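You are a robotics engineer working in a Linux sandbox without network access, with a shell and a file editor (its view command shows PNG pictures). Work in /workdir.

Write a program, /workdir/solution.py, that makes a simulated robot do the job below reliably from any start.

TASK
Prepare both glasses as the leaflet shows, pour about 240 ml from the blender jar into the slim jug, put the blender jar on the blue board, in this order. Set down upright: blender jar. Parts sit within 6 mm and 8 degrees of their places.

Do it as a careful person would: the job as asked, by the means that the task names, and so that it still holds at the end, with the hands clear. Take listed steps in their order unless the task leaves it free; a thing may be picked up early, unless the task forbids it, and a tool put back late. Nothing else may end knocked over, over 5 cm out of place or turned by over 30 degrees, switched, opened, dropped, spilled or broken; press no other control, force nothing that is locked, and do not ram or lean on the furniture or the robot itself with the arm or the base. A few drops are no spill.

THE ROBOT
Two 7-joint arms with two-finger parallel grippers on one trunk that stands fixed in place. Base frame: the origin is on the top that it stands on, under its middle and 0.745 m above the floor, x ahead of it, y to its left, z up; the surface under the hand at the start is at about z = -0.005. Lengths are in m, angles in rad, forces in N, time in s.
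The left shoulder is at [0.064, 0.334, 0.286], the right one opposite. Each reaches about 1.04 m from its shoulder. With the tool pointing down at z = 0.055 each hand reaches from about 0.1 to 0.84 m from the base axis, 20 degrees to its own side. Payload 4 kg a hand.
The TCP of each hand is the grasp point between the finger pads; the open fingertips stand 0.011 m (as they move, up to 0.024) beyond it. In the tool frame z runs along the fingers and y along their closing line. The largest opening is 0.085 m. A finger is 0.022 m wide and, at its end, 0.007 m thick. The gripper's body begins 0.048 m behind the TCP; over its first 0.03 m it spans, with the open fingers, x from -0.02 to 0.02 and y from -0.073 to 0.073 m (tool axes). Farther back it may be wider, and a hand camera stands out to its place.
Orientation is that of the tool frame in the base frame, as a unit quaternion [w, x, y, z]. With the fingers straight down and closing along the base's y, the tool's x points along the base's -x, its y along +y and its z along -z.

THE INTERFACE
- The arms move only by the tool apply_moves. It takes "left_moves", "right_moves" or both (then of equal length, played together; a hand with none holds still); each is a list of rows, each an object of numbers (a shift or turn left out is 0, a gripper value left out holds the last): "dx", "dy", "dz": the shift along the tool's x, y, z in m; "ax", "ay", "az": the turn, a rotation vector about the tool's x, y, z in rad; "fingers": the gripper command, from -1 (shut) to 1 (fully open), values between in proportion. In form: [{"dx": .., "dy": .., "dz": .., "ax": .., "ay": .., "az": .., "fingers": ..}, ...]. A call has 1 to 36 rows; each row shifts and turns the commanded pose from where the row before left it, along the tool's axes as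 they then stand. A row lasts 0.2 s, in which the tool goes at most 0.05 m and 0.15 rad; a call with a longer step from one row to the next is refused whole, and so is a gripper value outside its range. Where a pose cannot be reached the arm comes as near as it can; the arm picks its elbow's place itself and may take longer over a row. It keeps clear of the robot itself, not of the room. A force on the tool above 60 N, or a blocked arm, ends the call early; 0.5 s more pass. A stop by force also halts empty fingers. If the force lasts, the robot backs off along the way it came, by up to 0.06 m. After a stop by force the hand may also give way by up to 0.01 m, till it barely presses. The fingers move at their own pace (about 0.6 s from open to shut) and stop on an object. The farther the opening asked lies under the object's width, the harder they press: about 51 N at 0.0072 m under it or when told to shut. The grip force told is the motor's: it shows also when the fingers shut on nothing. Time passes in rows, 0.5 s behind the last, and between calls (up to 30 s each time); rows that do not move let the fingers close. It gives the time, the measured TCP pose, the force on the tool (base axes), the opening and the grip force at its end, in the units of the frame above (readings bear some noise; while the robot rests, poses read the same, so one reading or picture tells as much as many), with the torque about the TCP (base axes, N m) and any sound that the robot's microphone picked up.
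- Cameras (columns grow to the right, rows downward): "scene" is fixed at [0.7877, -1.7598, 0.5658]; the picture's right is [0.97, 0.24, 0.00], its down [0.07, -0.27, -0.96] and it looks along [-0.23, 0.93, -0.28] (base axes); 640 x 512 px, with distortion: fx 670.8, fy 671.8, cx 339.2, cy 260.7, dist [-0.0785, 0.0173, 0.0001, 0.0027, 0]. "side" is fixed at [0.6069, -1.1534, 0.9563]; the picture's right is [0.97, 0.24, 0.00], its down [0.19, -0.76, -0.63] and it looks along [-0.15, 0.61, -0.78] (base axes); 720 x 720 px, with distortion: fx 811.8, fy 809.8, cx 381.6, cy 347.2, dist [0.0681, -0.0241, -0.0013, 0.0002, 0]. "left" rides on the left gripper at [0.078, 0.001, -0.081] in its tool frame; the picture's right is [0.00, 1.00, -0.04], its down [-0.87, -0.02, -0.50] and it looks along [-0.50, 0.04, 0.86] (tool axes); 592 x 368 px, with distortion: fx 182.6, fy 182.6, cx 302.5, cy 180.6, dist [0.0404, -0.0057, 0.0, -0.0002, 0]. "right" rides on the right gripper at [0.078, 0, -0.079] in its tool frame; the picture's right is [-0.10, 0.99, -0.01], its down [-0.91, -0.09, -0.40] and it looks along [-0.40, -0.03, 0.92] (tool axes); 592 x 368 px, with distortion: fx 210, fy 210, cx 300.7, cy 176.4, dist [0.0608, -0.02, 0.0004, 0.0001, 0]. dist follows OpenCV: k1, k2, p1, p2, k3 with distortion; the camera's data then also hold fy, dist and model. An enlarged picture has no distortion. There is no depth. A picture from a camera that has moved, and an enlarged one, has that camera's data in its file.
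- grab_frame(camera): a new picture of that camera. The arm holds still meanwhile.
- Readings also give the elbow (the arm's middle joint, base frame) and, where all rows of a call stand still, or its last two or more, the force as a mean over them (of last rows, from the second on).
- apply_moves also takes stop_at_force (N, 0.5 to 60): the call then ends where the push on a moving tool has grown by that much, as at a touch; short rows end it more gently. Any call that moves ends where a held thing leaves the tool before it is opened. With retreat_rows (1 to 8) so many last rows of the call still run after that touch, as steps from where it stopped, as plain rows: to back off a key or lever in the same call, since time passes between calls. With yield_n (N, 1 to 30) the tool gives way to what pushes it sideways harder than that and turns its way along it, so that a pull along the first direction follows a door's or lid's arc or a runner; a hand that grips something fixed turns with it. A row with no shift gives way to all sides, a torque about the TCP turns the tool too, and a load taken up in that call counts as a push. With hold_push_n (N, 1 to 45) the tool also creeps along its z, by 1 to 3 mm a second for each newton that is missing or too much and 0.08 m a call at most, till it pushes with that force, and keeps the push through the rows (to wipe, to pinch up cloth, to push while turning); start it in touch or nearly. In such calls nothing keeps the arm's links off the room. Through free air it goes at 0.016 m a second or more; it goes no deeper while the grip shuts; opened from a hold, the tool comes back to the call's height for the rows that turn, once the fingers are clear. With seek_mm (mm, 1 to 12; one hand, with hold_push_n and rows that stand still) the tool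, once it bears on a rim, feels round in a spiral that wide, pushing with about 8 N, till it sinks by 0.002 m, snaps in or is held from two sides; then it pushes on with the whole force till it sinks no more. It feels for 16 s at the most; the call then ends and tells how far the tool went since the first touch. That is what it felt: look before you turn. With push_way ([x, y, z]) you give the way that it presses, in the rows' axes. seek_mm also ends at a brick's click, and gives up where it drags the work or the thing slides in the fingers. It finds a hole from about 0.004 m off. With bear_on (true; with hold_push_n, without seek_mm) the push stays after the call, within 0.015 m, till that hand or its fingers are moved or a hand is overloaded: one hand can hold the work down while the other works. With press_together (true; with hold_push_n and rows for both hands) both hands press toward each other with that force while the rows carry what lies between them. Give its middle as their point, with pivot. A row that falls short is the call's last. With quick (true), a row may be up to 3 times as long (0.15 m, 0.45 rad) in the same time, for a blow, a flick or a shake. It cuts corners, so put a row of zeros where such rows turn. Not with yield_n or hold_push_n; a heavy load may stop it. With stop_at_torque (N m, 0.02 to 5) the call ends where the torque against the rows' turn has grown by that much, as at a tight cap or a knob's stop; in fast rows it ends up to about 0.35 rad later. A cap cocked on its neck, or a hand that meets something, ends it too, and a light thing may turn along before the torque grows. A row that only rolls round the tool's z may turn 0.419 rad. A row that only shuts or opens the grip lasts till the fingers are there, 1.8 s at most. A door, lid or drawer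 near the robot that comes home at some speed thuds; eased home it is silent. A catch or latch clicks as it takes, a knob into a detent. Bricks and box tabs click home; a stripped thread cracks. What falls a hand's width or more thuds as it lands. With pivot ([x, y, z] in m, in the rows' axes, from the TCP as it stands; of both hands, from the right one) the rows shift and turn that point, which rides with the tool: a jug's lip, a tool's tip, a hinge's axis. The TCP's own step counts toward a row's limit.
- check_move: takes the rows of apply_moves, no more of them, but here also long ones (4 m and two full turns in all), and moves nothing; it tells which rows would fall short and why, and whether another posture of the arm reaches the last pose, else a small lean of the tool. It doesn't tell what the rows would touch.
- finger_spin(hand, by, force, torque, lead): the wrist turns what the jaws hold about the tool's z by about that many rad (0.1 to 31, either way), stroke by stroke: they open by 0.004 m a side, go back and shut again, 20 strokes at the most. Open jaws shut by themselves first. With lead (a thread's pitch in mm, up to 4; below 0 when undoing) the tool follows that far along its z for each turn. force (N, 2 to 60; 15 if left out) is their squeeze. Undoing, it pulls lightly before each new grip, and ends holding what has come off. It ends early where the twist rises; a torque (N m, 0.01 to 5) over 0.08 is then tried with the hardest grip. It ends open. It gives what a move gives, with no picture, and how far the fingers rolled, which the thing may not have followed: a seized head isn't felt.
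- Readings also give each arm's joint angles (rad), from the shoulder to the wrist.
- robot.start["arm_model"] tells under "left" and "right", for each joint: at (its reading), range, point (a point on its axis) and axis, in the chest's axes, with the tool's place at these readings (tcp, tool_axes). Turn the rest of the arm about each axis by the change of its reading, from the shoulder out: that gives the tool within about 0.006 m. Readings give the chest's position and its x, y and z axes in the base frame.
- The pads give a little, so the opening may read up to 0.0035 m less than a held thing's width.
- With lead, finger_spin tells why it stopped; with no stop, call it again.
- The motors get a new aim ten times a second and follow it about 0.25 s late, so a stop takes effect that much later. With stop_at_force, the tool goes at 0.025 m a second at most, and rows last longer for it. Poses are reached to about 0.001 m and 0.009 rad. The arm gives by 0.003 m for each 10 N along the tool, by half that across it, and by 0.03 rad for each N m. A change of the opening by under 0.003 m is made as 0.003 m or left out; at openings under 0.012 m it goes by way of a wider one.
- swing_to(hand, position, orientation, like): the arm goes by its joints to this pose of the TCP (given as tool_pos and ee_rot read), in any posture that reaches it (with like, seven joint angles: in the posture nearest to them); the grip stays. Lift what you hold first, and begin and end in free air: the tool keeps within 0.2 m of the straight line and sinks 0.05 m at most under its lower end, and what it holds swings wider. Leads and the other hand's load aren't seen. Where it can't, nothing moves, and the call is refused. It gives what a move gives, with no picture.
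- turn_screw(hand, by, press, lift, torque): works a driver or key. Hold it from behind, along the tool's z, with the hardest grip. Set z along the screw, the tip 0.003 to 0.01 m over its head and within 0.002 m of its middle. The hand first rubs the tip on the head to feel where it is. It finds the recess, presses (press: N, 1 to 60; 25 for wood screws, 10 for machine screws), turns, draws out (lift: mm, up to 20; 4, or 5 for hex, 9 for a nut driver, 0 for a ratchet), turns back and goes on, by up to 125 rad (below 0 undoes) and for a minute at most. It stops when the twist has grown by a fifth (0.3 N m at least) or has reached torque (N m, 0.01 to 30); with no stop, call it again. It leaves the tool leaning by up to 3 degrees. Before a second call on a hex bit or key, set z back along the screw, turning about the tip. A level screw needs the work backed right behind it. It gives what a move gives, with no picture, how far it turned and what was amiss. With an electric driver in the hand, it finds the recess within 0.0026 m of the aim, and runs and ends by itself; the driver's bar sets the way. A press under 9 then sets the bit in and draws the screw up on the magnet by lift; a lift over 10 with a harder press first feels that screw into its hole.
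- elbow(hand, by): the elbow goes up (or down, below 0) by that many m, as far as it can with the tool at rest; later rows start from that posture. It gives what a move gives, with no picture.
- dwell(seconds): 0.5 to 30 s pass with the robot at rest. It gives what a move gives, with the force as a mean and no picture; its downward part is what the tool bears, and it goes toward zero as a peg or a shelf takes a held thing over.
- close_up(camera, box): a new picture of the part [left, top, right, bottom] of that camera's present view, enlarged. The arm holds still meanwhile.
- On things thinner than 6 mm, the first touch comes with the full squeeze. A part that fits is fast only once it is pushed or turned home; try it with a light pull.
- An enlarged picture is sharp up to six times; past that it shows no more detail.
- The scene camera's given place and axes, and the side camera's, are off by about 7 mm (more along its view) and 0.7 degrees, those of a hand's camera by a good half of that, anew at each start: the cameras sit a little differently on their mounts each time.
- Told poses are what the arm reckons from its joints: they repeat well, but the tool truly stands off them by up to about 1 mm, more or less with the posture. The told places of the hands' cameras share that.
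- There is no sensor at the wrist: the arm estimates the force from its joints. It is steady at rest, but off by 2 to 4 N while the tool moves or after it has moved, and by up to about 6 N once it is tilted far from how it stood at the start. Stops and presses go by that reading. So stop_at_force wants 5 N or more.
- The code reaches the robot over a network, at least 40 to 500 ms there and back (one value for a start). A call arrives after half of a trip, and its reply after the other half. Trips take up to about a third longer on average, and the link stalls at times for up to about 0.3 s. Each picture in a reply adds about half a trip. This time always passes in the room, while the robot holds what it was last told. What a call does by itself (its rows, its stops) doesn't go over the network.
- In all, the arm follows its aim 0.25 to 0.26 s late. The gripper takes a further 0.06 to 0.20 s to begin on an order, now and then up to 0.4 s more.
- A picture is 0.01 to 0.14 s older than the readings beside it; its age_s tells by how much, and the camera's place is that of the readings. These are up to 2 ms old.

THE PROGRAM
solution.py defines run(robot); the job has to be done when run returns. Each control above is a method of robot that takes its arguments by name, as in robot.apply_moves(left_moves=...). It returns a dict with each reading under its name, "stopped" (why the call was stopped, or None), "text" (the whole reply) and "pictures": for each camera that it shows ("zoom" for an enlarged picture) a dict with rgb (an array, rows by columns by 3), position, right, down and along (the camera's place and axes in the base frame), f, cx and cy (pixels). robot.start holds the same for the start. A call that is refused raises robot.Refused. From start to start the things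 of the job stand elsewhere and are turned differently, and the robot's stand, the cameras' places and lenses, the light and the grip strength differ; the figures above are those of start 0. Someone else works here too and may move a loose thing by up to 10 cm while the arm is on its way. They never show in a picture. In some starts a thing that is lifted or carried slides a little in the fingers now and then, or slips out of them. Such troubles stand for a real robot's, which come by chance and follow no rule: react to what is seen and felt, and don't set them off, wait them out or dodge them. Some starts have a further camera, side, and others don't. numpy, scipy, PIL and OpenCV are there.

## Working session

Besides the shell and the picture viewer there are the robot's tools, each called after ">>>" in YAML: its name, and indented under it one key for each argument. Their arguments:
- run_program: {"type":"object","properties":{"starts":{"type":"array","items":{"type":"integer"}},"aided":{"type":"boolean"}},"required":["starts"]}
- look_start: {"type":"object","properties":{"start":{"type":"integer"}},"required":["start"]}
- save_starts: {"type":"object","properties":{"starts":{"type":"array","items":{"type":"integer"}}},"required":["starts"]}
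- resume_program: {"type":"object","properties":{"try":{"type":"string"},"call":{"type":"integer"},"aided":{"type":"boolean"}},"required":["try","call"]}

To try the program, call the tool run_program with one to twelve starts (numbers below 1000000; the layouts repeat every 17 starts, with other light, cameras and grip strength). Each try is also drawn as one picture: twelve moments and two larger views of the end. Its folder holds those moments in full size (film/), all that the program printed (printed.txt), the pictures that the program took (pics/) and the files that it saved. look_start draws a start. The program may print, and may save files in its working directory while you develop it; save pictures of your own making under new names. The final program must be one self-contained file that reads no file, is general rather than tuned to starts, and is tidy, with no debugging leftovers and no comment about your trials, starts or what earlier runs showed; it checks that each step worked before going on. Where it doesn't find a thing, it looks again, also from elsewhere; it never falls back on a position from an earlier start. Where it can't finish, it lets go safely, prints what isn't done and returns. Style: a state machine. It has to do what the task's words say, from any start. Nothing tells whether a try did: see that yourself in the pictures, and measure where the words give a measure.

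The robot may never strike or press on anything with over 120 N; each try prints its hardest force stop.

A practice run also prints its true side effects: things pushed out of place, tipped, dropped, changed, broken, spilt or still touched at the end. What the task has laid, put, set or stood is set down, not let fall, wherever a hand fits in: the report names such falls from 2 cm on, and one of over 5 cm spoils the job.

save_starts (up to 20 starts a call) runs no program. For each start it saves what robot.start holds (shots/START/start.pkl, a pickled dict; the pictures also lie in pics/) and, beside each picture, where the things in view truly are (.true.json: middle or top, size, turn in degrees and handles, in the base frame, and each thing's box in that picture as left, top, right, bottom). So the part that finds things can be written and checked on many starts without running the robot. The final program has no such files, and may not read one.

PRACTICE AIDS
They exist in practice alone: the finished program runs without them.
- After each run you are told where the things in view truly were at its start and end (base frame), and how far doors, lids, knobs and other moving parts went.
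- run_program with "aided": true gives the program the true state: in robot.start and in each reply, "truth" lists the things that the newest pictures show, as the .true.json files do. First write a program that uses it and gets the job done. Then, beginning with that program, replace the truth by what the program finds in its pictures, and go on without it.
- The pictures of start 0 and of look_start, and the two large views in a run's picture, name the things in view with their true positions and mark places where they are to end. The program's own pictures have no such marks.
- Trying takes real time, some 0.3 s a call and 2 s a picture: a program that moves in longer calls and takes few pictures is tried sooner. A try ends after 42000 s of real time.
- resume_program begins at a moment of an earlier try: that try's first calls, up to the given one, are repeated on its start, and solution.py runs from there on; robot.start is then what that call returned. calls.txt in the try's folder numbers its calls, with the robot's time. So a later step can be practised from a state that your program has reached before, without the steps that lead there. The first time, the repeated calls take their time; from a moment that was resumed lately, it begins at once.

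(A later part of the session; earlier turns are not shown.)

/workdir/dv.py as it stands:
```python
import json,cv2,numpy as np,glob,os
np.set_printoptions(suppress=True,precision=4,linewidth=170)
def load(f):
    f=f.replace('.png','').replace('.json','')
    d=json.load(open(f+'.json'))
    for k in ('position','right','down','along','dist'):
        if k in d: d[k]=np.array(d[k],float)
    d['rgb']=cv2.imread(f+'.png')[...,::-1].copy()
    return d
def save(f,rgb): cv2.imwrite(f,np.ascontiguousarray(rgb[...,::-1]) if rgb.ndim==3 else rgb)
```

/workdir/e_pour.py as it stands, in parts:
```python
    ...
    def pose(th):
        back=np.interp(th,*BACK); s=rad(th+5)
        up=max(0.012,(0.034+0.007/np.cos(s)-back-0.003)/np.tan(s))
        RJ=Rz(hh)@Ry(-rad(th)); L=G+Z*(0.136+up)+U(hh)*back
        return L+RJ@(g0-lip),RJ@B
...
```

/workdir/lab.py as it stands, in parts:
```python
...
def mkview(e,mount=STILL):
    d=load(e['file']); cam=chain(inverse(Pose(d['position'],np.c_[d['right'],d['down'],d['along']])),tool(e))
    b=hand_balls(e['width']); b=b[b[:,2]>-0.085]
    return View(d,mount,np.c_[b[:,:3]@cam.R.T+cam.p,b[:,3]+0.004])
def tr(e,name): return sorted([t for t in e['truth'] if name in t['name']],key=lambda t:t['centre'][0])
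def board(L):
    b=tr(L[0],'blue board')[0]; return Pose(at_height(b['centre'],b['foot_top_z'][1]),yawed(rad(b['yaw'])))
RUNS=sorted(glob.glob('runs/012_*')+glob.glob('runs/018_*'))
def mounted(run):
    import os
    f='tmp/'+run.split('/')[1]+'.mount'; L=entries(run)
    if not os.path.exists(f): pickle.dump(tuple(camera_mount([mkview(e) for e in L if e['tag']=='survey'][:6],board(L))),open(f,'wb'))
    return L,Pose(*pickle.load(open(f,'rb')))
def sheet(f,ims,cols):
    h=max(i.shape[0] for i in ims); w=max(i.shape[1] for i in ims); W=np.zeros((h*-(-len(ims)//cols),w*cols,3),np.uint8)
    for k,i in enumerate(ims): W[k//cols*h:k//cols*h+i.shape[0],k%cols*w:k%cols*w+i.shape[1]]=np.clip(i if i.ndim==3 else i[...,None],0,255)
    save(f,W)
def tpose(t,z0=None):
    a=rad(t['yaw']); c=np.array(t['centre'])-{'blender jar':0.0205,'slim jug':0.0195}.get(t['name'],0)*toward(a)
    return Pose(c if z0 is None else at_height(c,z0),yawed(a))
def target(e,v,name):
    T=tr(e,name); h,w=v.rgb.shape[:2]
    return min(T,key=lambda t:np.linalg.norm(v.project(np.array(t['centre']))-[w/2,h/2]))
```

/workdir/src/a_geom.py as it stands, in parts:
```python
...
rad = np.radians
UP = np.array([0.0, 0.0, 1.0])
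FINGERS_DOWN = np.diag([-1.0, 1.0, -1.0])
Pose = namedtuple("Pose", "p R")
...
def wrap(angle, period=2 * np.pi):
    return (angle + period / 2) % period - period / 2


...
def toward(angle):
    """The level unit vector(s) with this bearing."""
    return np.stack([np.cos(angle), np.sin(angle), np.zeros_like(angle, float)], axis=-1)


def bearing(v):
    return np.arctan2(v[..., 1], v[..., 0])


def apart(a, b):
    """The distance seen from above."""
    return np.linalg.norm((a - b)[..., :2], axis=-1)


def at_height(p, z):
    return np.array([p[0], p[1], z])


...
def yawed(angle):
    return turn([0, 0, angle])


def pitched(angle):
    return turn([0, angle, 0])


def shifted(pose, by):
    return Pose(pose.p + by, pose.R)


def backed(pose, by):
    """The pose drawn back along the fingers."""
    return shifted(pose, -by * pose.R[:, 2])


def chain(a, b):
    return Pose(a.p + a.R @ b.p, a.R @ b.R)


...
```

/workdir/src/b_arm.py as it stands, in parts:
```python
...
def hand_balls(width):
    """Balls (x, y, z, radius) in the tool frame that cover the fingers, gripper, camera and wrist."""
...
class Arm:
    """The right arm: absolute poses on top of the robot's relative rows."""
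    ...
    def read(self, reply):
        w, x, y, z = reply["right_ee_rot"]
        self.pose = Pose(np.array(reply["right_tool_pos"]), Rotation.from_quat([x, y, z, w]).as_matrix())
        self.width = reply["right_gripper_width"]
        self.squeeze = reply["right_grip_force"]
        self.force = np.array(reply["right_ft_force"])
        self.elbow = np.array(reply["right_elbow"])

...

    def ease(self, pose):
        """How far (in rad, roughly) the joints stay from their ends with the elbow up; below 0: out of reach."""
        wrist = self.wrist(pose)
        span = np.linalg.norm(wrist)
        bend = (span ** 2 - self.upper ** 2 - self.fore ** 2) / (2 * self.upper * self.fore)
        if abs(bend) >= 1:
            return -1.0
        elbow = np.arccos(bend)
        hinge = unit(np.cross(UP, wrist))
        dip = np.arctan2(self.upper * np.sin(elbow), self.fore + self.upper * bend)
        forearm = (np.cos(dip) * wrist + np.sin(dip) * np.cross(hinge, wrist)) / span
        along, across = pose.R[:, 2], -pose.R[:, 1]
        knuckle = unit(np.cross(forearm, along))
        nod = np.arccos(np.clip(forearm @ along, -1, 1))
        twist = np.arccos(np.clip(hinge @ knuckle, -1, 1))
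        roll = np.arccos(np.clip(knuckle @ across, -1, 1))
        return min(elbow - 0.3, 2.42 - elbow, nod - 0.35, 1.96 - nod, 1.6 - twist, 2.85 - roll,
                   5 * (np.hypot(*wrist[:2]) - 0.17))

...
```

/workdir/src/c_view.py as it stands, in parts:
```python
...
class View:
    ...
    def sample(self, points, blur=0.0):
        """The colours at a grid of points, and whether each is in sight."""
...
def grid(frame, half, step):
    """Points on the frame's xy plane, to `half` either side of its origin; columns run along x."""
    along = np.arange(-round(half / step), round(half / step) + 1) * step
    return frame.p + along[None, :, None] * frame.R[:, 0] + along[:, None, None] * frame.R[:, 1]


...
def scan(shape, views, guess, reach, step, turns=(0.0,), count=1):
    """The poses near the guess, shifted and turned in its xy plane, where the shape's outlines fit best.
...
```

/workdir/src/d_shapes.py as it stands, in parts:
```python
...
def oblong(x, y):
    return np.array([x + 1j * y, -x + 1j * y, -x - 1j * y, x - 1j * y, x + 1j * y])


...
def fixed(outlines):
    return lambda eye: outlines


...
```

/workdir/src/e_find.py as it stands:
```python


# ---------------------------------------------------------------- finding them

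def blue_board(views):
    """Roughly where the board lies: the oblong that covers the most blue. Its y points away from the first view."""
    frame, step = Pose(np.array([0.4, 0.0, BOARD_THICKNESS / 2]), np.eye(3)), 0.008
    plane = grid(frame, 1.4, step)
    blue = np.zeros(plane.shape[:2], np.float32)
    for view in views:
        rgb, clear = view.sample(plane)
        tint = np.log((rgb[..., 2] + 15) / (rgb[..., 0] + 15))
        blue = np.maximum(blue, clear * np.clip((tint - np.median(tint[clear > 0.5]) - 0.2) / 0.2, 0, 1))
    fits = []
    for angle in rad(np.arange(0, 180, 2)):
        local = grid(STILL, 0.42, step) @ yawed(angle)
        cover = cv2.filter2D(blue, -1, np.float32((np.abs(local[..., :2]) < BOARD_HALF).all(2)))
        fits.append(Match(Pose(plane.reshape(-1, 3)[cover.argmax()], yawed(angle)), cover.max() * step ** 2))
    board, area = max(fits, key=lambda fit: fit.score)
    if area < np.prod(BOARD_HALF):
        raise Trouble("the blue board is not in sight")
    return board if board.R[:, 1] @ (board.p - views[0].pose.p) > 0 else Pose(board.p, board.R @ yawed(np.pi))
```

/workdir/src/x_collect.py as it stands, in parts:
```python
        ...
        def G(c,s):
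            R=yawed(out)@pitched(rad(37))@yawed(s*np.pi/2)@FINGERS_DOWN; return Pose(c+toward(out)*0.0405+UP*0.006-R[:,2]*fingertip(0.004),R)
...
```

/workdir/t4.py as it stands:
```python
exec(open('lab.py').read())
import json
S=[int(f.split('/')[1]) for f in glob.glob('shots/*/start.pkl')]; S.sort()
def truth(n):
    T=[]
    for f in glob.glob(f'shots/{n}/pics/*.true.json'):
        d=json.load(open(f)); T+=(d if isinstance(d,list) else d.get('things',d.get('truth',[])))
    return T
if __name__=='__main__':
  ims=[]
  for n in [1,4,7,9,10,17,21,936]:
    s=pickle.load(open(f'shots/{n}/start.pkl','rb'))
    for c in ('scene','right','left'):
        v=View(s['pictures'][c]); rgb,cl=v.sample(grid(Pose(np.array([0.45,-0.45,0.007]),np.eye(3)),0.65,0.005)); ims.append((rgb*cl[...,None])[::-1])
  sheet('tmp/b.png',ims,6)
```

```bash
cd /workdir && cat > t7.py <<'E'
__name__='x'
exec(open('t4.py').read())
for n in S[:27]:
    T=truth(n); b=[t for t in T if t['name']=='blue board'][0]; B=Pose(at_height(b['centre'],b['foot_top_z'][1]),yawed(rad(b['yaw'])))
    seen=set(); out=[]
    for t in T:
        if t['name'] in('lime wheel','small steel cup','blender jar','slim jug') and tuple(t['centre']) not in seen:
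            seen.add(tuple(t['centre'])); out.append((t['name'][:4],((tpose(t).p-B.p)@B.R*1000).round().astype(int).tolist(),round(wrap(t['yaw']-b['yaw'],360)),t['tilt']))
    print(n,b['yaw'],*sorted(out))
E
python t7.py
```

```text
0 -46.0 ('blen', [227, 117, 57], -142, 0) ('lime', [-291, 46, 36], -90, 0) ('lime', [-290, -19, 36], -90, 0) ('slim', [75, 145, 68], -171, 0)
1 -48.0 ('blen', [231, 102, 57], 130, 0) ('lime', [-290, -13, 36], -90, 0) ('lime', [-290, 46, 36], -90, 0) ('slim', [75, 140, 68], -164, 0)
2 -46.0 ('blen', [229, 143, 57], -103, 0) ('lime', [-290, -19, 33], -90, 0) ('lime', [-290, 44, 33], -90, 0) ('slim', [59, 158, 68], -136, 0)
3 -47.0 ('blen', [223, 123, 57], -127, 0) ('lime', [-290, -15, 36], -90, 0) ('lime', [-290, 42, 36], -90, 0) ('slim', [57, 156, 68], -125, 0)
4 -47.0 ('blen', [233, 104, 57], 135, 0) ('lime', [-290, -15, 36], -90, 0) ('lime', [-290, 49, 36], -90, 0) ('slim', [83, 144, 68], -177, 0) ('smal', [-291, 17, 20], 0, 0)
5 -48.0 ('blen', [221, 123, 57], -70, 0) ('lime', [-291, 40, 35], -90, 0) ('lime', [-290, -16, 35], -90, 0) ('slim', [74, 152, 68], -131, 0)
6 -47.0 ('blen', [217, 98, 56], 103, 0) ('lime', [-289, -16, 36], -90, 0) ('lime', [-289, 43, 36], -90, 0) ('slim', [29, 137, 68], -12, 0) ('smal', [-290, 13, 20], 0, 0)
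7 -44.0 ('blen', [234, 147, 56], -128, 0) ('lime', [-291, 42, 34], -90, 0) ('lime', [-290, -15, 34], -90, 0) ('slim', [57, 145, 67], -158, 0)
8 -49.0 ('blen', [209, 109, 56], 1, 0) ('lime', [-290, -16, 38], -90, 0) ('lime', [-290, 41, 38], -90, 0) ('slim', [59, 150, 68], -163, 0)
9 -48.0 ('blen', [191, 135, 57], -47, 0) ('lime', [-290, -15, 36], -90, 0) ('lime', [-290, 42, 36], -90, 0) ('slim', [75, 160, 68], -148, 0)
10 -50.0 ('blen', [201, 100, 57], 28, 0) ('lime', [-291, 46, 35], -90, 0) ('lime', [-290, -16, 35], -90, 0) ('slim', [32, 145, 68], -40, 0) ('smal', [-290, 15, 20], 0, 0)
11 -45.0 ('blen', [195, 125, 56], -26, 0) ('lime', [-291, -15, 37], -90, 0) ('lime', [-290, 48, 37], -90, 0) ('slim', [86, 131, 68], 164, 0) ('smal', [-290, 17, 21], 0, 0)
12 -49.0 ('blen', [210, 118, 56], -60, 0) ('lime', [-290, -13, 34], -90, 0) ('lime', [-290, 46, 34], -90, 0) ('slim', [69, 164, 68], -132, 0) ('smal', [-290, 17, 19], 0, 0)
13 -53.0 ('blen', [193, 110, 57], 32, 0) ('lime', [-290, -16, 35], -90, 0) ('lime', [-289, 46, 35], -90, 0) ('slim', [45, 140, 68], -10, 0)
14 -51.0 ('blen', [229, 140, 57], -81, 0) ('lime', [-291, 46, 35], -90, 0) ('lime', [-290, -17, 35], -90, 0) ('slim', [34, 145, 68], -45, 0) ('smal', [-290, 15, 20], 0, 0)
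15 -45.0 ('blen', [209, 101, 57], 86, 0) ('lime', [-290, -11, 36], -90, 0) ('lime', [-289, 45, 36], -90, 0) ('slim', [83, 138, 68], -178, 0)
16 -46.0 ('blen', [207, 126, 56], -63, 0) ('lime', [-290, -16, 34], -90, 0) ('lime', [-290, 44, 34], -90, 0) ('slim', [73, 160, 68], -130, 0) ('smal', [-289, 14, 19], 0, 0)
17 -46.0 ('blen', [227, 117, 57], -142, 0) ('lime', [-291, 46, 36], -90, 0) ('lime', [-290, -19, 36], -90, 0) ('slim', [75, 145, 68], -171, 0)
18 -48.0 ('blen', [231, 102, 57], 130, 0) ('lime', [-290, -13, 36], -90, 0) ('lime', [-290, 46, 36], -90, 0) ('slim', [75, 140, 68], -164, 0) ('smal', [-290, 17, 20], 0, 0)
19 -46.0 ('blen', [229, 143, 57], -103, 0) ('lime', [-290, -19, 33], -90, 0) ('lime', [-290, 44, 33], -90, 0) ('slim', [58, 157, 68], -136, 0) ('smal', [-289, 13, 19], 0, 0)
20 -47.0 ('blen', [223, 123, 57], -127, 0) ('lime', [-290, -15, 36], -90, 0) ('lime', [-290, 42, 36], -90, 0) ('slim', [57, 156, 68], -125, 0) ('smal', [-291, 14, 20], 0, 0)
21 -47.0 ('blen', [233, 104, 57], 135, 0) ('lime', [-290, -15, 36], -90, 0) ('lime', [-290, 49, 36], -90, 0) ('slim', [83, 144, 68], -177, 0)
22 -48.0 ('blen', [221, 123, 57], -70, 0) ('lime', [-291, 40, 35], -90, 0) ('lime', [-290, -16, 35], -90, 0) ('slim', [74, 152, 68], -131, 0) ('smal', [-290, 12, 20], 0, 0)
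23 -47.0 ('blen', [217, 98, 56], 103, 0) ('lime', [-289, -16, 36], -90, 0) ('lime', [-289, 43, 36], -90, 0) ('slim', [29, 137, 68], -12, 0)
24 -44.0 ('blen', [234, 147, 56], -128, 0) ('lime', [-291, 42, 34], -90, 0) ('lime', [-290, -15, 34], -90, 0) ('slim', [57, 145, 67], -158, 0)
25 -49.0 ('blen', [209, 109, 56], 1, 0) ('lime', [-290, -16, 38], -90, 0) ('lime', [-290, 41, 38], -90, 0) ('slim', [59, 150, 68], -163, 0) ('smal', [-290, 12, 21], 0, 0)
26 -48.0 ('blen', [191, 135, 57], -47, 0) ('lime', [-290, -15, 36], -90, 0) ('lime', [-290, 42, 36], -90, 0) ('slim', [75, 160, 68], -148, 0)
```

```bash
cd /workdir && cat > t8.py <<'E'
exec(open('lab.py').read())
def green(views,points):
    tot=0;seen=0
    for v in views:
        rgb,clear=v.sample(points); r,g,b=np.moveaxis(rgb,2,0)
        tot=tot+clear*np.clip(((g-b)/(g+12)-0.3)/0.2,0,1)*np.clip((g/(r+1)-0.85)/0.15,0,1); seen=seen+clear
    return tot/np.maximum(seen,1)
LIME=fixed({0.0:[oblong(0.022,0.0032)]})
ims=[]
for run in RUNS:
    L,m=mounted(run); V=[mkview(e,m) for e in L if e['tag']=='survey'][:8]; B=board(L); z0=B.p[2]
    P=grid(shifted(B,UP*0.036),0.4,0.002); G=green(V,P); ims.append(G[100:300]*255)
    S=cv2.GaussianBlur(G,(0,0),4); out=[]
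    for k in range(3):
        p=P.reshape(-1,3)[S.argmax()]; out.append('%.2f %.0f'%(S.max(),min(apart(p,np.array(t['centre'])) for t in tr(L[0],'lime'))*1000)); S[apart(P,p)<0.035]=0
    print(run,*out,sep=' | ')
    f=scan(LIME,V,shifted(B,UP*0.036),0.35,0.002,rad(np.arange(0,180,15)),4); print('   scan',['%.2f %.0f'%(x.score,min(apart(x.pose.p,np.array(t['centre'])) for t in tr(L[0],'lime'))*1000) for x in f])
    for e in L:
        if e['tag'] in('over lime','lime on'):
            v=mkview(e,m)
            for t in ([target(e,v,'lime')] if e['tag']=='lime on' else tr(e,'lime')):
                tp=tpose(t); g=Pose(tp.p+[0.005,-0.004,0],np.eye(3))
                if e['tag']=='over lime': g=Pose(at_height(g.p,z0+0.0355),g.R)
                c=scan(LIME,[v],g,0.02,0.001,rad(np.arange(0,180,5)))[0]
                f=scan(LIME,[v],c.pose,0.003,0.0005,rad(np.arange(-6,6.1,1)))[0]
                gr=green([v],grid(f.pose,0.02,0.001))[18:23].mean()
                print('     ',e['tag'],((f.pose.p-tp.p)@tp.R*1000).round(1),'%.1f'%np.degrees(wrap(bearing((tp.R.T@f.pose.R)[:,0]),np.pi)),'%.2f %.2f green %.2f'%(c.score,f.score,gr),t['tilt'])
sheet('tmp/b.png',ims,3)
E
python t8.py
```

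```text
runs/012_start1 | 0.70 716 | 0.51 733 | 0.35 397
   scan ['0.95 480', '0.90 413', '0.89 561', '0.86 211']
      over lime [ 0.1  1.4 -0.5] -0.4 1.18 1.26 green 0.93 0
      over lime [-1.1  1.2 -0.5] -0.5 1.33 1.40 green 0.96 0
runs/012_start11 | 0.99 725 | 0.79 5 | 0.76 5
   scan ['1.00 663', '0.92 523', '0.89 253', '0.89 203']
      over lime [ 0.   1.1 -1.5] -0.1 1.15 1.42 green 0.89 0
      over lime [-0.2  0.8 -1.5] -0.0 1.25 1.51 green 0.91 0
runs/012_start5 | 0.86 723 | 0.41 653 | 0.38 633
   scan ['0.83 300', '0.82 285', '0.80 221', '0.80 297']
      over lime [-0.4  0.9  0.5] 0.2 0.98 1.33 green 0.91 0
      over lime [-0.4  1.3  0.5] -0.2 1.29 1.58 green 1.00 0
runs/012_start9 | 0.57 345 | 0.34 324 | 0.26 323
   scan ['1.10 363', '1.00 663', '0.89 613', '0.89 367']
      over lime [ 0.1 -0.6 -0.5] 0.5 1.00 1.39 green 0.89 0
      over lime [ 0.3  0.  -0.5] -0.6 1.23 1.45 green 0.89 0
runs/018_start0 | 0.62 4 | 0.53 7 | 0.50 331
   scan ['1.05 659', '0.98 551', '0.97 571', '0.93 682']
      over lime [-0.1  1.5 -0.5] 0.8 1.11 1.40 green 0.88 0
      over lime [ 0.2  1.7 -0.5] 0.5 1.24 1.46 green 0.95 0
      lime on [ 0.  26.3  0. ] -15.2 0.44 0.36 green 0.01 90
      lime on [-0.4  0.4  0. ] 0.3 1.17 1.36 green 0.92 0
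runs/018_start13 | 0.75 1 | 0.66 4 | 0.57 719
   scan ['1.12 695', '0.92 438', '0.92 529', '0.92 624']
      over lime [0.3 0.1 0.5] -0.1 1.07 1.30 green 0.87 0
      over lime [ 0.2 -0.4  0.5] -0.3 1.19 1.34 green 0.89 0
runs/018_start22 | 0.51 5 | 0.50 717 | 0.43 8
   scan ['1.17 671', '0.80 294', '0.79 662', '0.79 276']
      over lime [ 0.2 -0.6  0.5] 0.3 0.99 1.44 green 0.90 0
      over lime [ 0.2 -0.2  0.5] -0.4 1.19 1.50 green 0.90 0
runs/018_start3 | 1.00 721 | 0.64 692 | 0.50 359
   scan ['1.27 653', '0.97 666', '0.91 643', '0.87 618']
      over lime [ 0.4 -1.6 -0.5] 0.7 1.08 1.29 green 0.89 0
      over lime [-0.5 -2.1 -0.5] 0.5 1.17 1.35 green 0.89 0
runs/018_start7 | 0.45 714 | 0.35 729 | 0.35 637
   scan ['0.97 336', '0.92 367', '0.89 541', '0.87 191']
      over lime [ 0.  -1.4  1.5] -0.3 1.13 1.29 green 0.92 0
      over lime [ 0.1 -1.1  1.5] -0.5 1.22 1.42 green 0.92 0
      lime on [  6.5 -25.7   0. ] 30.6 1.11 1.04 green 0.00 0
      lime on [-0.   1.2 -0. ] -0.6 1.25 1.38 green 1.00 0
```

View /workdir/tmp/b.png

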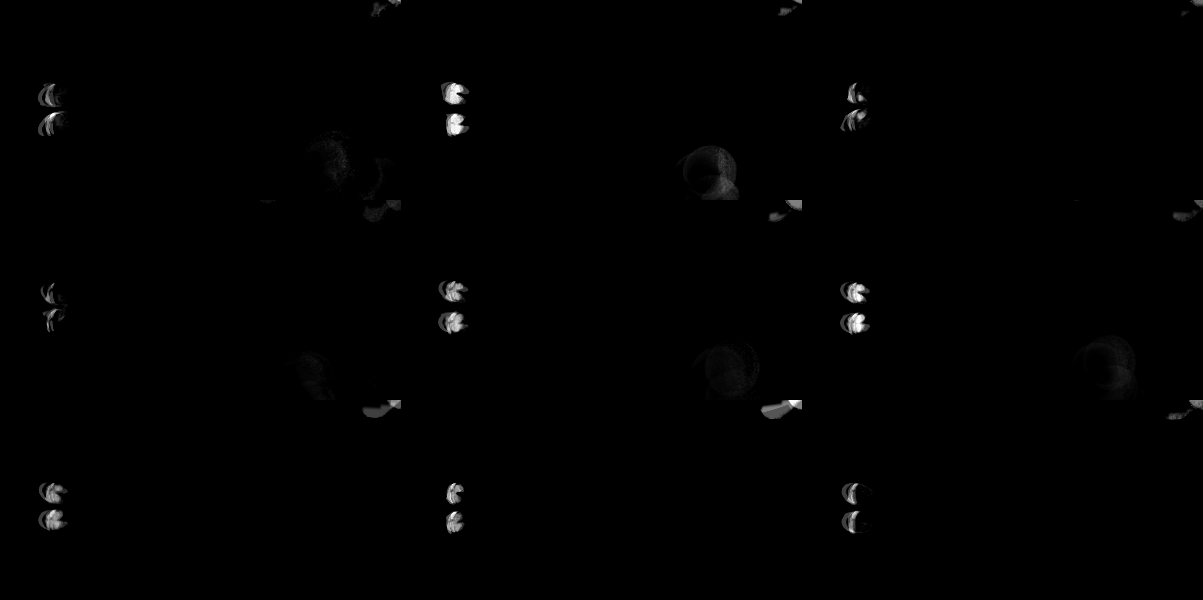

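```bash
cd /workdir
cat e_pour.py | head -60; python - <<'E'
import pickle
s=pickle.load(open('/workdir/shots/0/start.pkl','rb')); print(s['arm_model']['right']['range'])
E
```

```text
def run(robot):
    st=robot.start; a=Arm(robot); sc=robot.grab_frame(camera='scene')['pictures']['scene']
    z0=0.007; G=np.array([0.622,-0.522,z0])-0.0195*U(rad(143))
    g0=np.array([0.074,0,0.075]); B=Ry(rad(30))@DOWN; hh=rad(215); lip=np.array([-0.045,0,0.113])
    def pose(th):
        back=np.interp(th,*BACK); s=rad(th+5)
        up=max(0.012,(0.034+0.007/np.cos(s)-back-0.003)/np.tan(s))
        RJ=Rz(hh)@Ry(-rad(th)); L=G+Z*(0.136+up)+U(hh)*back
        return L+RJ@(g0-lip),RJ@B
    a.go(*pose(20),step=0.006,turn=0.02,hold=2)
    ths=THS
    t0=a.r['time']; follow(a,[pose(t) for t in ths]); print(len(ths),a.r['time']-t0,things(a.r,'blender jar')[0]['tilt'])
    a.take(robot.dwell(seconds=2)); zoom(robot,'scene',sc,G+Z*0.08-U(0)*0.04,0.13)
[[-3.05433, 3.05433], [-2.19911, 2.19911], [-3.05433, 3.05433], [0.03491, 2.53073], [-3.05433, 3.05433], [-2.04204, 2.04204], [-3.05433, 3.05433]]
```

```bash
cd /workdir && python - <<'E'
p='src/b_arm.py'; s=open(p).read()
s=s.replace("def ease(self, pose):","def ease(self, pose, most_twist=1.6):").replace("1.6 - twist","most_twist - twist")
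open(p,'w').write(s)
E
cat > t9.py <<'E'
__name__='x'
exec(open('t4.py').read())
class R0:
    def __init__(s,n): s.start=pickle.load(open(f'shots/{n}/start.pkl','rb'))
def carried(pose,balls): return np.c_[pose.p+balls[:,:3]@pose.R.T,balls[:,3]]
def clearance(balls,posts,B):
    d=np.stack([apart(balls[:,None,:3],posts[None,:,:3])-posts[:,3],balls[:,None,2]-posts[:,2]])
    gap=(np.linalg.norm(np.maximum(d,0),axis=0)+np.minimum(d.max(0),0)).min(1)
    x,y,z=((balls[:,:3]-B.p)@B.R).T
    wall=np.maximum((0.19+0.4*z-y)*0.93,z-0.27)
    return (np.minimum(gap,wall)-balls[:,3]).min()
LIP=np.array([-0.045,0,0.113])
JB=np.array([(r*c.real,r*c.imag,z,0) for r,z in((0.0375,0),(0.0375,0.022),(0.039,0.06),(0.045,0.113)) for c in ROUND[:-1:6]]+[(0.075,0,z,0.007) for z in (0.045,0.1)])
def pouring(top,side,th,off):
    back=np.interp(th,[20,28,45,70],[0.010,0,0.003,0.006]); s=rad(th+5); up=max(0.012,(0.031+0.007/np.cos(s)-back)/np.tan(s))
    R=yawed(side)@pitched(-rad(th)); return Pose(top+UP*up+toward(side)*back-R@LIP,R@yawed(off))
def scene(n):
    T=truth(n)+truth(n+17) if n<10 else truth(n); g=lambda k:[t for t in T if t['name']==k][0]
    b=g('blue board'); B=Pose(at_height(b['centre'],b['foot_top_z'][1]),yawed(rad(b['yaw']))); z0=B.p[2]
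    jar,jug,st=[tpose(g(k),z0) for k in('blender jar','slim jug','teak glass stand')]
    P=carried(st,np.array([(s*x,y,h,r) for s in(-1,1) for x,y,h,r in((0.062,0,0.095,0.037),(0.062+0.0225,0.013,0.113,0.012),(0.062+0.039,0.0225,0.113,0.012))]))
    PH=carried(jug,np.array([(0.047,0,0.125,0.008),(0.065,0,0.125,0.008)])); PB=carried(jug,np.array([(0,0,0.136,0.036)]))
    return B,jar,jug,P,PH,PB
if len(sys.argv)<2:
  for n in range(17):
    arm=Arm(R0(n)); B,jar,jug,P,PH,PB=scene(n); by=bearing(B.R[:,0]); top=jug.p+UP*0.136; ALL=np.r_[P,PH,PB]
    sides=[a for a in range(-180,180,10) if min(clearance(carried(pouring(top,by+rad(a),th,0),JB[:-2]),np.r_[P,PH],B) for th in (20,28,36,45,55,65,78))>0.005]
    print(n,'handles jar %.0f jug %.0f'%(np.degrees(wrap(bearing(jar.R[:,0])-by)),np.degrees(wrap(bearing(jug.R[:,0])-by))),'sides',sides)
    for be in (45,30,15,0,-10,-20,-30):
        for fl in (0,1):
            h=Pose(np.array([0.074,0,0.075]) if be>=15 else np.array([0.076,0,0.085]),pitched(rad(be))@yawed(fl*np.pi)@FINGERS_DOWN); g=chain(jar,h)
            e=min(arm.ease(q) for q in(g,backed(g,0.05),shifted(g,UP*0.03))); e2=arm.ease(shifted(g,UP*0.12)); c=clearance(carried(g,hand_balls(0.03)),ALL,B)
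            own=clearance(carried(g,hand_balls(0.013)[:7]),carried(jar,np.array([(0,0,0.113,0.045)])),shifted(B,-UP))
            if e<0 or c<0.002 or own<0: continue
            out=[]
            for off in (0,-40,40):
                ok=[]
                for a in sides:
                    Q=[chain(pouring(top,by+rad(a),th,rad(off)),h) for th in (20,28,36,45,55,65,78)]
                    if min(arm.ease(q,2.8) for q in Q)>0.05 and min(clearance(carried(q,hand_balls(0.013)),ALL,B) for q in Q)>0.008: ok.append(a)
                out.append(ok)
            print('    b',be,'fl',fl,'ease %.2f %.2f clr %.0f'%(e,e2,c*1000),out[0],len(out[1]),len(out[2]))
E
python t9.py
```

```text
0 handles jar -142 jug -171 sides [-130, -40, -30, -20, -10, 0, 10, 20]
    b 30 fl 0 ease 0.03 0.28 clr 7 [] 1 0
    b 15 fl 0 ease 0.43 0.71 clr 9 [-40, -30] 3 0
    b 15 fl 1 ease 0.20 0.16 clr 9 [-40, -30] 0 0
    b 0 fl 0 ease 0.41 0.23 clr 21 [-20, -10, 0] 3 0
    b 0 fl 1 ease 0.07 0.07 clr 21 [-20, -10, 0] 0 2
1 handles jar 130 jug -164 sides [-120, -30, -20, -10, 0, 10, 20, 30, 150, 160]
    b 15 fl 0 ease 0.45 0.28 clr 2 [-30, -20, -10, 0] 2 0
    b 0 fl 0 ease 0.25 -0.01 clr 18 [-20, -10, 0] 3 0
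    b 0 fl 1 ease 0.25 -0.01 clr 11 [-20, -10] 0 2
    b -10 fl 0 ease 0.02 -1.00 clr 25 [-20, -10, 0] 3 0
    b -10 fl 1 ease 0.02 -1.00 clr 25 [-20] 0 1
2 handles jar -103 jug -136 sides [-180, -100, -90, -80, -70, -60, -50, -40, -30, -20, -10, 0, 10, 20, 160, 170]
    b 45 fl 0 ease 0.61 0.72 clr 8 [-90, -80, -70, -60, -50] 2 1
    b 45 fl 1 ease 0.61 0.72 clr 8 [-90, -80, -70, -60, -50] 0 0
    b 30 fl 0 ease 0.61 0.68 clr 21 [-80, -70, -60, -50, -40] 6 1
    b 30 fl 1 ease 0.61 0.68 clr 21 [-80, -70, -60, -50, -40] 0 0
    b 15 fl 0 ease 0.61 0.46 clr 35 [-70, -60, -50, -40, -30, -20, -10, 0] 6 0
    b 15 fl 1 ease 0.61 0.46 clr 35 [-70, -60, -50, -40, -30, -20, -10, 0] 0 0
    b 0 fl 0 ease 0.29 0.06 clr 47 [-20, -10, 0] 4 0
    b 0 fl 1 ease 0.29 0.06 clr 47 [-20, -10, 0] 0 2
3 handles jar -127 jug -125 sides [-180, -170, -160, -40, -30, -20, -10, 0, 10, 20, 160, 170]
    b 30 fl 0 ease 0.20 0.42 clr 10 [-40] 1 1
    b 30 fl 1 ease 0.20 0.42 clr 10 [-40] 0 0
    b 15 fl 0 ease 0.46 0.73 clr 23 [-40, -30, -20, -10, 0] 3 0
    b 15 fl 1 ease 0.46 0.50 clr 23 [-40, -30, -20, -10, 0] 0 0
    b 0 fl 0 ease 0.55 0.40 clr 35 [-20, -10, 0] 3 0
    b 0 fl 1 ease 0.35 0.35 clr 35 [-20, -10] 0 2
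    b -10 fl 0 ease 0.12 -0.09 clr 40 [-10, 0] 4 0
    b -10 fl 1 ease 0.12 -0.09 clr 40 [] 0 1
4 handles jar 135 jug -177 sides [-140, -130, -50, -40, -30, -20, -10, 0, 10, 20]
    b 0 fl 0 ease 0.07 -1.00 clr 13 [-20, -10, 0] 3 0
    b 0 fl 1 ease 0.07 -1.00 clr 13 [-20, -10, 0] 0 2
5 handles jar -70 jug -131 sides [-180, -170, -40, -30, -20, -10, 0, 10, 20, 160, 170]
    b 0 fl 0 ease 0.05 -1.00 clr 78 [-20, -10, 0] 4 0
    b 0 fl 1 ease 0.05 -1.00 clr 78 [-20, -10, 0] 0 3
    b -10 fl 0 ease 0.10 -1.00 clr 73 [-10, 0] 4 0
    b -10 fl 1 ease 0.10 -1.00 clr 73 [] 0 2
    b -20 fl 0 ease 0.10 -1.00 clr 62 [] 4 0
    b -20 fl 1 ease 0.10 -1.00 clr 69 [] 0 0
    b -30 fl 1 ease 0.06 -1.00 clr 65 [] 0 0
6 handles jar 103 jug -12 sides [-180, -170, -160, -150, -140, -130, -120, 30, 150, 160, 170]
    b -10 fl 0 ease 0.18 -0.22 clr 24 [] 0 0
    b -10 fl 1 ease 0.18 -0.22 clr 4 [] 0 0
    b -20 fl 0 ease 0.29 0.06 clr 22 [] 0 0
    b -20 fl 1 ease 0.29 0.06 clr 22 [] 0 0
    b -30 fl 1 ease 0.36 0.19 clr 20 [] 0 0
7 handles jar -128 jug -158 sides [-120, -110, -30, -20, -10, 0, 10, 20, 160]
    b 30 fl 0 ease 0.28 0.51 clr 7 [] 1 0
    b 15 fl 0 ease 0.56 0.39 clr 29 [] 2 0
    b 15 fl 1 ease 0.41 0.37 clr 12 [] 0 0
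8 handles jar 1 jug -163 sides [-120, -30, -20, -10, 0, 10, 20, 160]
    b -20 fl 0 ease 0.07 0.04 clr 63 [] 3 1
    b -20 fl 1 ease 0.50 0.32 clr 63 [] 0 1
    b -30 fl 1 ease 0.21 0.47 clr 61 [] 0 0
9 handles jar -47 jug -148 sides [-110, -50, -40, -30, -20, -10, 0, 10, 170]
    b -20 fl 0 ease 0.13 -1.00 clr 34 [] 2 0
    b -20 fl 1 ease 0.13 -1.00 clr 62 [] 0 0
    b -30 fl 1 ease 0.33 0.13 clr 48 [] 0 0
10 handles jar 28 jug -40 sides [-180, -170, -160, -150, -140, -130, -120, -110, -100, 0, 10, 20, 160, 170]
    b -20 fl 1 ease 0.45 0.25 clr 47 [] 0 0
    b -30 fl 1 ease 0.20 0.47 clr 47 [] 0 0
11 handles jar -26 jug 164 sides [-160, -150, -140, -130, -40, -30, -20, -10, 0, 10, 20, 30]
    b -10 fl 0 ease 0.11 -1.00 clr 36 [-20, -10, 0] 4 1
    b -10 fl 1 ease 0.11 -1.00 clr 72 [-20] 0 3
    b -20 fl 0 ease 0.46 0.26 clr 20 [] 3 1
    b -20 fl 1 ease 0.46 0.26 clr 53 [] 0 1
    b -30 fl 1 ease 0.52 0.54 clr 37 [] 0 0
12 handles jar -60 jug -132 sides [-180, -170, -50, -40, -30, -20, -10, 0, 10, 170]
    b -10 fl 0 ease 0.05 -1.00 clr 78 [-10, 0] 3 0
    b -10 fl 1 ease 0.05 -1.00 clr 83 [-10] 0 0
    b -20 fl 0 ease 0.21 -0.12 clr 67 [] 2 0
    b -20 fl 1 ease 0.21 -0.12 clr 75 [] 0 0
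    b -30 fl 1 ease 0.30 0.09 clr 68 [] 0 0
13 handles jar 32 jug -10 sides [-180, -170, -160, -150, -140, -130, -120, 30, 150, 160, 170]
    b -10 fl 1 ease 0.36 0.11 clr 34 [] 0 0
    b -20 fl 1 ease 0.42 0.58 clr 34 [] 0 0
    b -30 fl 1 ease 0.08 0.35 clr 33 [] 0 0
14 handles jar -81 jug -45 sides [-180, -170, -160, -150, -140, -130, -120, -110, -100, -90, -80, -10, 0, 10, 20, 160, 170]
    b 45 fl 0 ease 0.36 0.32 clr 51 [-110, -100, -90, -80, 160, 170] 1 2
    b 45 fl 1 ease 0.36 0.32 clr 51 [-110, -100, -90, -80, 160, 170] 1 1
    b 30 fl 0 ease 0.41 0.29 clr 51 [-80, -10] 3 2
    b 30 fl 1 ease 0.41 0.29 clr 51 [-80, -10] 1 0
    b 15 fl 0 ease 0.39 0.22 clr 54 [-10, 0] 0 0
    b 15 fl 1 ease 0.39 0.22 clr 54 [-10, 0] 0 2
    b 0 fl 0 ease 0.29 0.05 clr 63 [-10, 0] 2 0
    b 0 fl 1 ease 0.29 0.05 clr 63 [-10] 0 3
    b -10 fl 0 ease 0.18 -0.11 clr 63 [-10, 0] 3 0
    b -10 fl 1 ease 0.18 -0.11 clr 65 [] 0 2
15 handles jar 86 jug -178 sides [-140, -130, -50, -40, -30, -20, -10, 0, 10, 20, 30]
    b -30 fl 1 ease 0.25 0.02 clr 18 [] 0 0
16 handles jar -63 jug -130 sides [-180, -170, -40, -30, -20, -10, 0, 10, 170]
    b -30 fl 1 ease 0.07 -1.00 clr 57 [] 0 0
```

```bash
cd /workdir && cat > t10.py <<'E'
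import sys; sys.argv.append('x')
exec(open('t9.py').read())
TH=(20,30,42,54,66,78)
for n in range(17):
    arm=Arm(R0(n)); B,jar,jug,P,PH,PB=scene(n); by=bearing(B.R[:,0]); top=jug.p+UP*0.136; ALL=np.r_[P,PH,PB]
    sides=[a for a in range(-180,180,10) if min(clearance(carried(pouring(top,by+rad(a),th,0),JB[:-2]),np.r_[P,PH],B) for th in TH)>0.005]
    print(n,'handles jar %.0f jug %.0f'%(np.degrees(wrap(bearing(jar.R[:,0])-by)),np.degrees(wrap(bearing(jug.R[:,0])-by))))
    res=[]
    for be in (45,30,15,0,-15,-30,-40):
        for fl in (0,1):
            h=backed(Pose(np.array([0.069,0,0.093]),pitched(rad(be))@yawed(fl*np.pi)@FINGERS_DOWN),0.005); g=chain(jar,h)
            e=min(arm.ease(q) for q in(g,backed(g,0.05),shifted(g,UP*0.03))); c=clearance(carried(g,hand_balls(0.03)),ALL,B)
            own=clearance(carried(g,hand_balls(0.013)[:7]),carried(jar,np.array([(0,0,0.113,0.045)])),shifted(B,-UP))
            if e<0 or c<0.004 or own<0.003: continue
            best=[]
            for off in (0,-30,30,-60,60,-90,90,-115,115):
                for a in sides:
                    Q=[chain(pouring(top,by+rad(a),th,rad(off)),h) for th in TH]
                    e3=min(arm.ease(q,2.8) for q in Q)
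                    if e3>0.05:
                        c3=min(clearance(carried(q,hand_balls(0.013)),ALL,B) for q in Q)
                        if c3>0.008: best.append((round(min(e,e3,c*15,c3*15),2),be,fl,off,a))
            if best: res.append(max(best,key=lambda x:min(x[0],0.25)-abs(x[3])*0.001))
    print('    ',*['(%.2f b%d f%d off%d side%d)'%r for r in sorted(res)[::-1][:5]])
E
time python t10.py
```

```text
0 handles jar -142 jug -171
     (0.33 b0 f0 off0 side-20) (0.29 b15 f0 off0 side-40) (0.18 b15 f1 off0 side-40) (0.07 b30 f1 off-30 side-40) (0.07 b30 f0 off-30 side-40)
1 handles jar 130 jug -164
     (0.23 b15 f0 off0 side-30) (0.19 b0 f1 off0 side-20) (0.19 b0 f0 off0 side-20)
2 handles jar -103 jug -136
     (0.40 b30 f1 off0 side-60) (0.36 b30 f0 off0 side-60) (0.34 b45 f1 off0 side-70) (0.34 b45 f0 off0 side-70) (0.28 b15 f1 off0 side-60)
3 handles jar -127 jug -125
     (0.51 b15 f1 off0 side-40) (0.28 b15 f0 off0 side-40) (0.28 b0 f0 off0 side-20) (0.26 b0 f1 off0 side-20) (0.23 b30 f1 off0 side-40)
4 handles jar 135 jug -177
     (0.13 b15 f0 off0 side-50)
5 handles jar -70 jug -131
     (0.06 b-15 f1 off30 side-10) (0.06 b-15 f0 off0 side-10) (0.01 b0 f1 off0 side-20) (0.01 b0 f0 off0 side-20)
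6 handles jar 103 jug -12
     (0.08 b-40 f1 off-60 side150)
7 handles jar -128 jug -158
     (0.43 b15 f0 off-30 side-30) (0.26 b30 f0 off-30 side-30) (0.15 b30 f1 off-30 side-30) (0.09 b45 f0 off-30 side-30)
8 handles jar 1 jug -163
     (0.13 b-15 f1 off30 side-10) (0.08 b-30 f1 off30 side-20) (0.03 b-15 f0 off0 side-10)
9 handles jar -47 jug -148
    
10 handles jar 28 jug -40
    
11 handles jar -26 jug 164
     (0.33 b-15 f0 off-60 side-10) (0.23 b-15 f1 off30 side-20) (0.11 b-30 f1 off30 side-20)
12 handles jar -60 jug -132
     (0.12 b-15 f1 off30 side-10) (0.12 b-15 f0 off0 side-10)
13 handles jar 32 jug -10
    
14 handles jar -81 jug -45
     (0.38 b30 f0 off-30 side-80) (0.35 b15 f1 off0 side-10) (0.35 b15 f0 off0 side-10) (0.29 b45 f1 off0 side-80) (0.29 b45 f0 off0 side-80)
15 handles jar 86 jug -178
     (0.09 b-30 f1 off30 side-20)
16 handles jar -63 jug -130
    
real	0m5.075s
user	0m5.177s
sys	0m0.064s
```

```bash
cd /workdir && cat > t11.py <<'E'
import sys; sys.argv.append('x')
exec(open('t9.py').read())
TH=(20,30,42,54,66,78)
for n in range(17):
    arm=Arm(R0(n)); B,jar,jug,P,PH,PB=scene(n); by=bearing(B.R[:,0]); top=jug.p+UP*0.136; ALL=np.r_[P,PH,PB]
    sides=[a for a in range(-180,180,10) if min(clearance(carried(pouring(top,by+rad(a),th,0),JB[:-2]),np.r_[P,PH],B) for th in TH)>0.010]
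    print(n,'jug handle %.0f dist %.2f'%(np.degrees(wrap(bearing(jug.R[:,0])-by)),apart(jug.p,arm.shoulder)))
    for be in (15,30,45,60):
            h=backed(Pose(np.array([0.069,0,0.093]),pitched(rad(be))@FINGERS_DOWN),0.005); res=[]
            for off in (0,-30,-60,-90,30,60,90):
                best=[]
                for a in sides:
                    Q=[chain(pouring(top,by+rad(a),th,rad(off)),h) for th in TH]
                    e3=min(arm.ease(q,2.8) for q in Q)
                    if e3>0.1:
                        c3=min(clearance(carried(q,hand_balls(0.013)),ALL,B) for q in Q)
                        if c3>0.012: best.append((round(e3,2),off,a,'*' if min(arm.ease(q) for q in Q)>0 else ''))
                if best: res.append('%.2f:%d@%d%s'%max(best))
            print('    b',be,*res)
E
time python t11.py
```

```text
0 jug handle -171 dist 0.61
    b 15 0.29:0@-40* 0.54:-30@-40* 0.32:-60@-40* 0.24:-90@-40
    b 30 0.38:-30@-40*
    b 45 0.23:-30@-40*
    b 60 0.14:-30@-40*
1 jug handle -164 dist 0.59
    b 15 0.42:0@-30* 0.36:-30@-30* 0.14:-60@-30
    b 30 0.20:-30@-30*
    b 45
    b 60
2 jug handle -136 dist 0.58
    b 15 0.55:0@-40* 0.53:-30@-40* 0.33:-60@-40* 0.24:-90@-40
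    b 30 0.25:0@-40* 0.36:-30@-40*
    b 45 0.22:-30@-40* 0.21:60@170*
    b 60 0.20:0@170* 0.12:-30@-40* 0.26:60@-180* 0.20:90@170*
3 jug handle -125 dist 0.58
    b 15 0.56:0@-40* 0.52:-30@-40* 0.31:-60@-40* 0.23:-90@-40
    b 30 0.26:0@-40* 0.35:-30@-40*
    b 45 0.20:-30@-40* 0.20:60@170*
    b 60 0.21:0@170* 0.10:-30@-40* 0.26:60@-180* 0.19:90@170*
4 jug handle -177 dist 0.61
    b 15 0.43:0@-50* 0.65:-30@-50* 0.44:-60@-50* 0.22:-90@-40
    b 30 0.12:0@-50* 0.47:-30@-50*
    b 45 0.32:-30@-50*
    b 60 0.20:-30@-50*
5 jug handle -131 dist 0.58
    b 15 0.54:0@-40* 0.54:-30@-40* 0.33:-60@-40* 0.25:-90@-40
    b 30 0.22:0@-40* 0.37:-30@-40*
    b 45 0.22:-30@-40* 0.21:60@170* 0.19:90@160*
    b 60 0.23:0@160* 0.12:-30@-40* 0.27:60@-180* 0.34:90@160*
6 jug handle -12 dist 0.54
    b 15
    b 30 0.29:30@150* 0.23:60@150* 0.23:90@150*
    b 45 0.21:0@150* 0.20:30@150* 0.23:60@170* 0.25:90@160*
    b 60 0.35:0@160* 0.13:-30@-140* 0.12:30@-150* 0.23:60@-170* 0.26:90@170*
7 jug handle -158 dist 0.63
    b 15 0.43:-30@-30* 0.22:-60@-30 0.15:-90@-30
    b 30 0.26:-30@-30*
    b 45 0.12:-30@-30* 0.18:60@160* 0.14:90@160*
    b 60 0.16:60@160 0.32:90@160*
8 jug handle -163 dist 0.57
    b 15 0.50:0@-30* 0.36:-30@-30* 0.14:-60@-30
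    b 30 0.19:-30@-30*
    b 45
    b 60
9 jug handle -148 dist 0.62
    b 15 0.22:0@-40* 0.56:-30@-40* 0.33:-60@-40* 0.25:-90@-40
    b 30 0.39:-30@-40*
    b 45 0.25:-30@-40* 0.10:60@170*
    b 60 0.15:-30@-40* 0.26:60@170*
10 jug handle -40 dist 0.56
    b 15 0.12:0@0
    b 30
    b 45 0.20:60@160* 0.16:90@160*
    b 60 0.29:0@-100* 0.13:-30@-140* 0.12:30@-160* 0.26:60@-180* 0.31:90@160*
11 jug handle 164 dist 0.59
    b 15 0.43:0@-40* 0.55:-30@-40* 0.33:-60@-40* 0.25:-90@-40
    b 30 0.38:-30@-40*
    b 45 0.24:-30@-40*
    b 60 0.14:-30@-40*
12 jug handle -132 dist 0.59
    b 15 0.36:0@-30* 0.60:-30@-50* 0.34:-60@-40* 0.26:-90@-40
    b 30 0.32:0@-50* 0.50:-30@-50* 0.11:-60@-50*
    b 45 0.35:-30@-50* 0.18:60@170*
    b 60 0.14:0@170* 0.23:-30@-50* 0.29:60@-180*
13 jug handle -10 dist 0.54
    b 15
    b 30 0.14:60@160*
    b 45 0.24:60@170* 0.21:90@160*
    b 60 0.34:0@160* 0.19:60@-170* 0.25:90@160*
14 jug handle -45 dist 0.53
    b 15 0.20:0@0
    b 30 0.23:-30@-90* 0.15:30@160* 0.19:60@160*
    b 45 0.19:0@-90* 0.14:-30@-90* 0.20:60@170* 0.25:90@160*
    b 60 0.40:0@-90* 0.10:-30@-140* 0.14:30@-150* 0.24:60@-170* 0.26:90@170*
15 jug handle -178 dist 0.63
    b 15 0.18:0@-40* 0.54:-30@-40* 0.31:-60@-40 0.23:-90@-40
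    b 30 0.38:-30@-40*
    b 45 0.23:-30@-40*
    b 60 0.14:-30@-40*
16 jug handle -130 dist 0.61
    b 15 0.31:0@-40* 0.53:-30@-40* 0.30:-60@-40 0.22:-90@-40
    b 30 0.37:-30@-40*
    b 45 0.23:-30@-40*
    b 60 0.14:-30@-40* 0.12:30@-170* 0.25:60@170* 0.12:90@170*
real	0m3.122s
user	0m3.187s
sys	0m0.068s
```

```bash
cd /workdir && python - <<'E'
p='src/b_arm.py'; s=open(p).read()
s=s.replace("def ease(self, pose, most_twist=1.6):","def ease(self, pose):").replace("most_twist - twist","1.6 - twist")
open(p,'w').write(s)
E
cat > t12.py <<'E'
import sys; sys.argv.append('x')
exec(open('t9.py').read())
TH=(20,30,42,54,66,78)
H={(be,0,fl):backed(Pose(np.array([0.069,0,0.093]),pitched(rad(be))@yawed(fl*np.pi)@FINGERS_DOWN),0.005) for be in range(-40,61,10) for fl in(0,1)}
H.update({(be,ph,0):backed(Pose(np.array([0.075,0,0.07]),yawed(rad(ph))@pitched(rad(be))@FINGERS_DOWN),0.008) for be in (30,45,60) for ph in(-50,-25,25,50) if be>30 or abs(ph)<30})
for n in range(17):
    arm=Arm(R0(n)); B,jar,jug,P,PH,PB=scene(n); by=bearing(B.R[:,0]); top=jug.p+UP*0.136; ALL=np.r_[P,PH,PB]
    sides=[a for a in range(-180,180,10) if min(clearance(carried(pouring(top,by+rad(a),th,0),JB[:-2]),np.r_[P,PH],B) for th in TH)>0.01]
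    res=[];gr=[]
    for k,h in H.items():
            g=chain(jar,h)
            e=min(arm.ease(q) for q in(g,backed(g,0.04),shifted(g,UP*0.02))); c=clearance(carried(g,hand_balls(0.03)),ALL,B)
            own=clearance(carried(g,hand_balls(0.03)),carried(jar,np.array([(0,0,0.113,0.042)])),shifted(B,-UP))
            if e<0 or c<0.004 or own<0.002: continue
            gr.append((round(min(e,c*25),2),k))
            best=[]
            for off in (0,-30,30):
                for a in sides:
                    Q=[chain(pouring(top,by+rad(a),th,rad(off)),h) for th in TH]
                    e3=min(arm.ease(q) for q in Q)
                    if e3>0.05:
                        c3=min(clearance(carried(q,hand_balls(0.013)),ALL,B) for q in Q)
                        if c3>0.008: best.append((round(min(e,e3,c*25,c3*15),2),*k,off,a))
            if best: res.append(max(best,key=lambda x:min(x[0],0.25)-abs(x[4])*0.001))
    print(n,'%.0f %.0f'%(np.degrees(wrap(bearing(jar.R[:,0])-by)),np.degrees(wrap(bearing(jug.R[:,0])-by))),*['%.2f%s'%x for x in sorted(gr)[::-1][:2]],'|',*['(%.2f b%d s%d f%d off%d@%d)'%r for r in sorted(res)[::-1][:3]])
E
time python t12.py
```

```text
0 -142 -171 0.56(10, 0, 0) 0.35(0, 0, 0) | (0.34 b10 s0 f0 off0@-40) (0.26 b20 s0 f0 off-30@-40) (0.14 b20 s0 f1 off0@-40)
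1 130 -164 0.36(10, 0, 0) 0.29(20, 0, 0) | (0.27 b20 s0 f0 off0@-30) (0.20 b10 s0 f0 off0@-30)
2 -103 -136 0.66(20, 0, 1) 0.66(20, 0, 0) | (0.46 b20 s0 f1 off0@-40) (0.36 b20 s0 f0 off0@-40) (0.32 b30 s25 f0 off-30@-40)
3 -127 -125 0.63(10, 0, 0) 0.51(0, 0, 0) | (0.40 b20 s0 f1 off0@-40) (0.38 b20 s0 f0 off0@-40) (0.29 b10 s0 f1 off0@-40)
4 135 -177 0.28(10, 0, 0) 0.27(10, 0, 1) | (0.28 b10 s0 f0 off0@-40) (0.27 b10 s0 f1 off0@-50) (0.12 b20 s0 f0 off0@-50)
5 -70 -131 0.61(45, -25, 0) 0.55(30, -25, 0) | (0.48 b30 s-25 f0 off0@-40) (0.39 b45 s-25 f0 off0@-40) (0.32 b60 s-25 f0 off0@-40)
6 103 -12 0.35(-30, 0, 1) 0.35(-30, 0, 0) |
7 -128 -158 0.56(20, 0, 0) 0.48(20, 0, 1) | (0.25 b30 s0 f0 off-30@-30) (0.22 b10 s0 f1 off0@-30) (0.22 b10 s0 f0 off0@-30)
8 1 -163 0.55(-20, 0, 1) 0.21(-30, 0, 1) |
9 -47 -148 0.39(60, -50, 0) 0.37(45, -50, 0) |
10 28 -40 0.51(-20, 0, 1) 0.20(-30, 0, 1) |
11 -26 164 0.53(-30, 0, 1) 0.49(-20, 0, 1) |
12 -60 -132 0.59(45, -50, 0) 0.29(60, -50, 0) | (0.47 b45 s-50 f0 off30@-50) (0.29 b60 s-50 f0 off30@-50) (0.11 b30 s-25 f0 off0@-50)
13 32 -10 0.43(-20, 0, 1) 0.42(-10, 0, 1) |
14 -81 -45 0.57(45, -25, 0) 0.56(30, -25, 0) | (0.26 b60 s0 f1 off0@-110) (0.26 b50 s0 f1 off0@-90) (0.26 b50 s0 f0 off0@-90)
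15 86 -178 0.28(-30, 0, 1) 0.28(-30, 0, 0) |
16 -63 -130 0.59(45, -50, 0) 0.29(60, -50, 0) |
real	0m3.105s
user	0m3.210s
sys	0m0.056s
```

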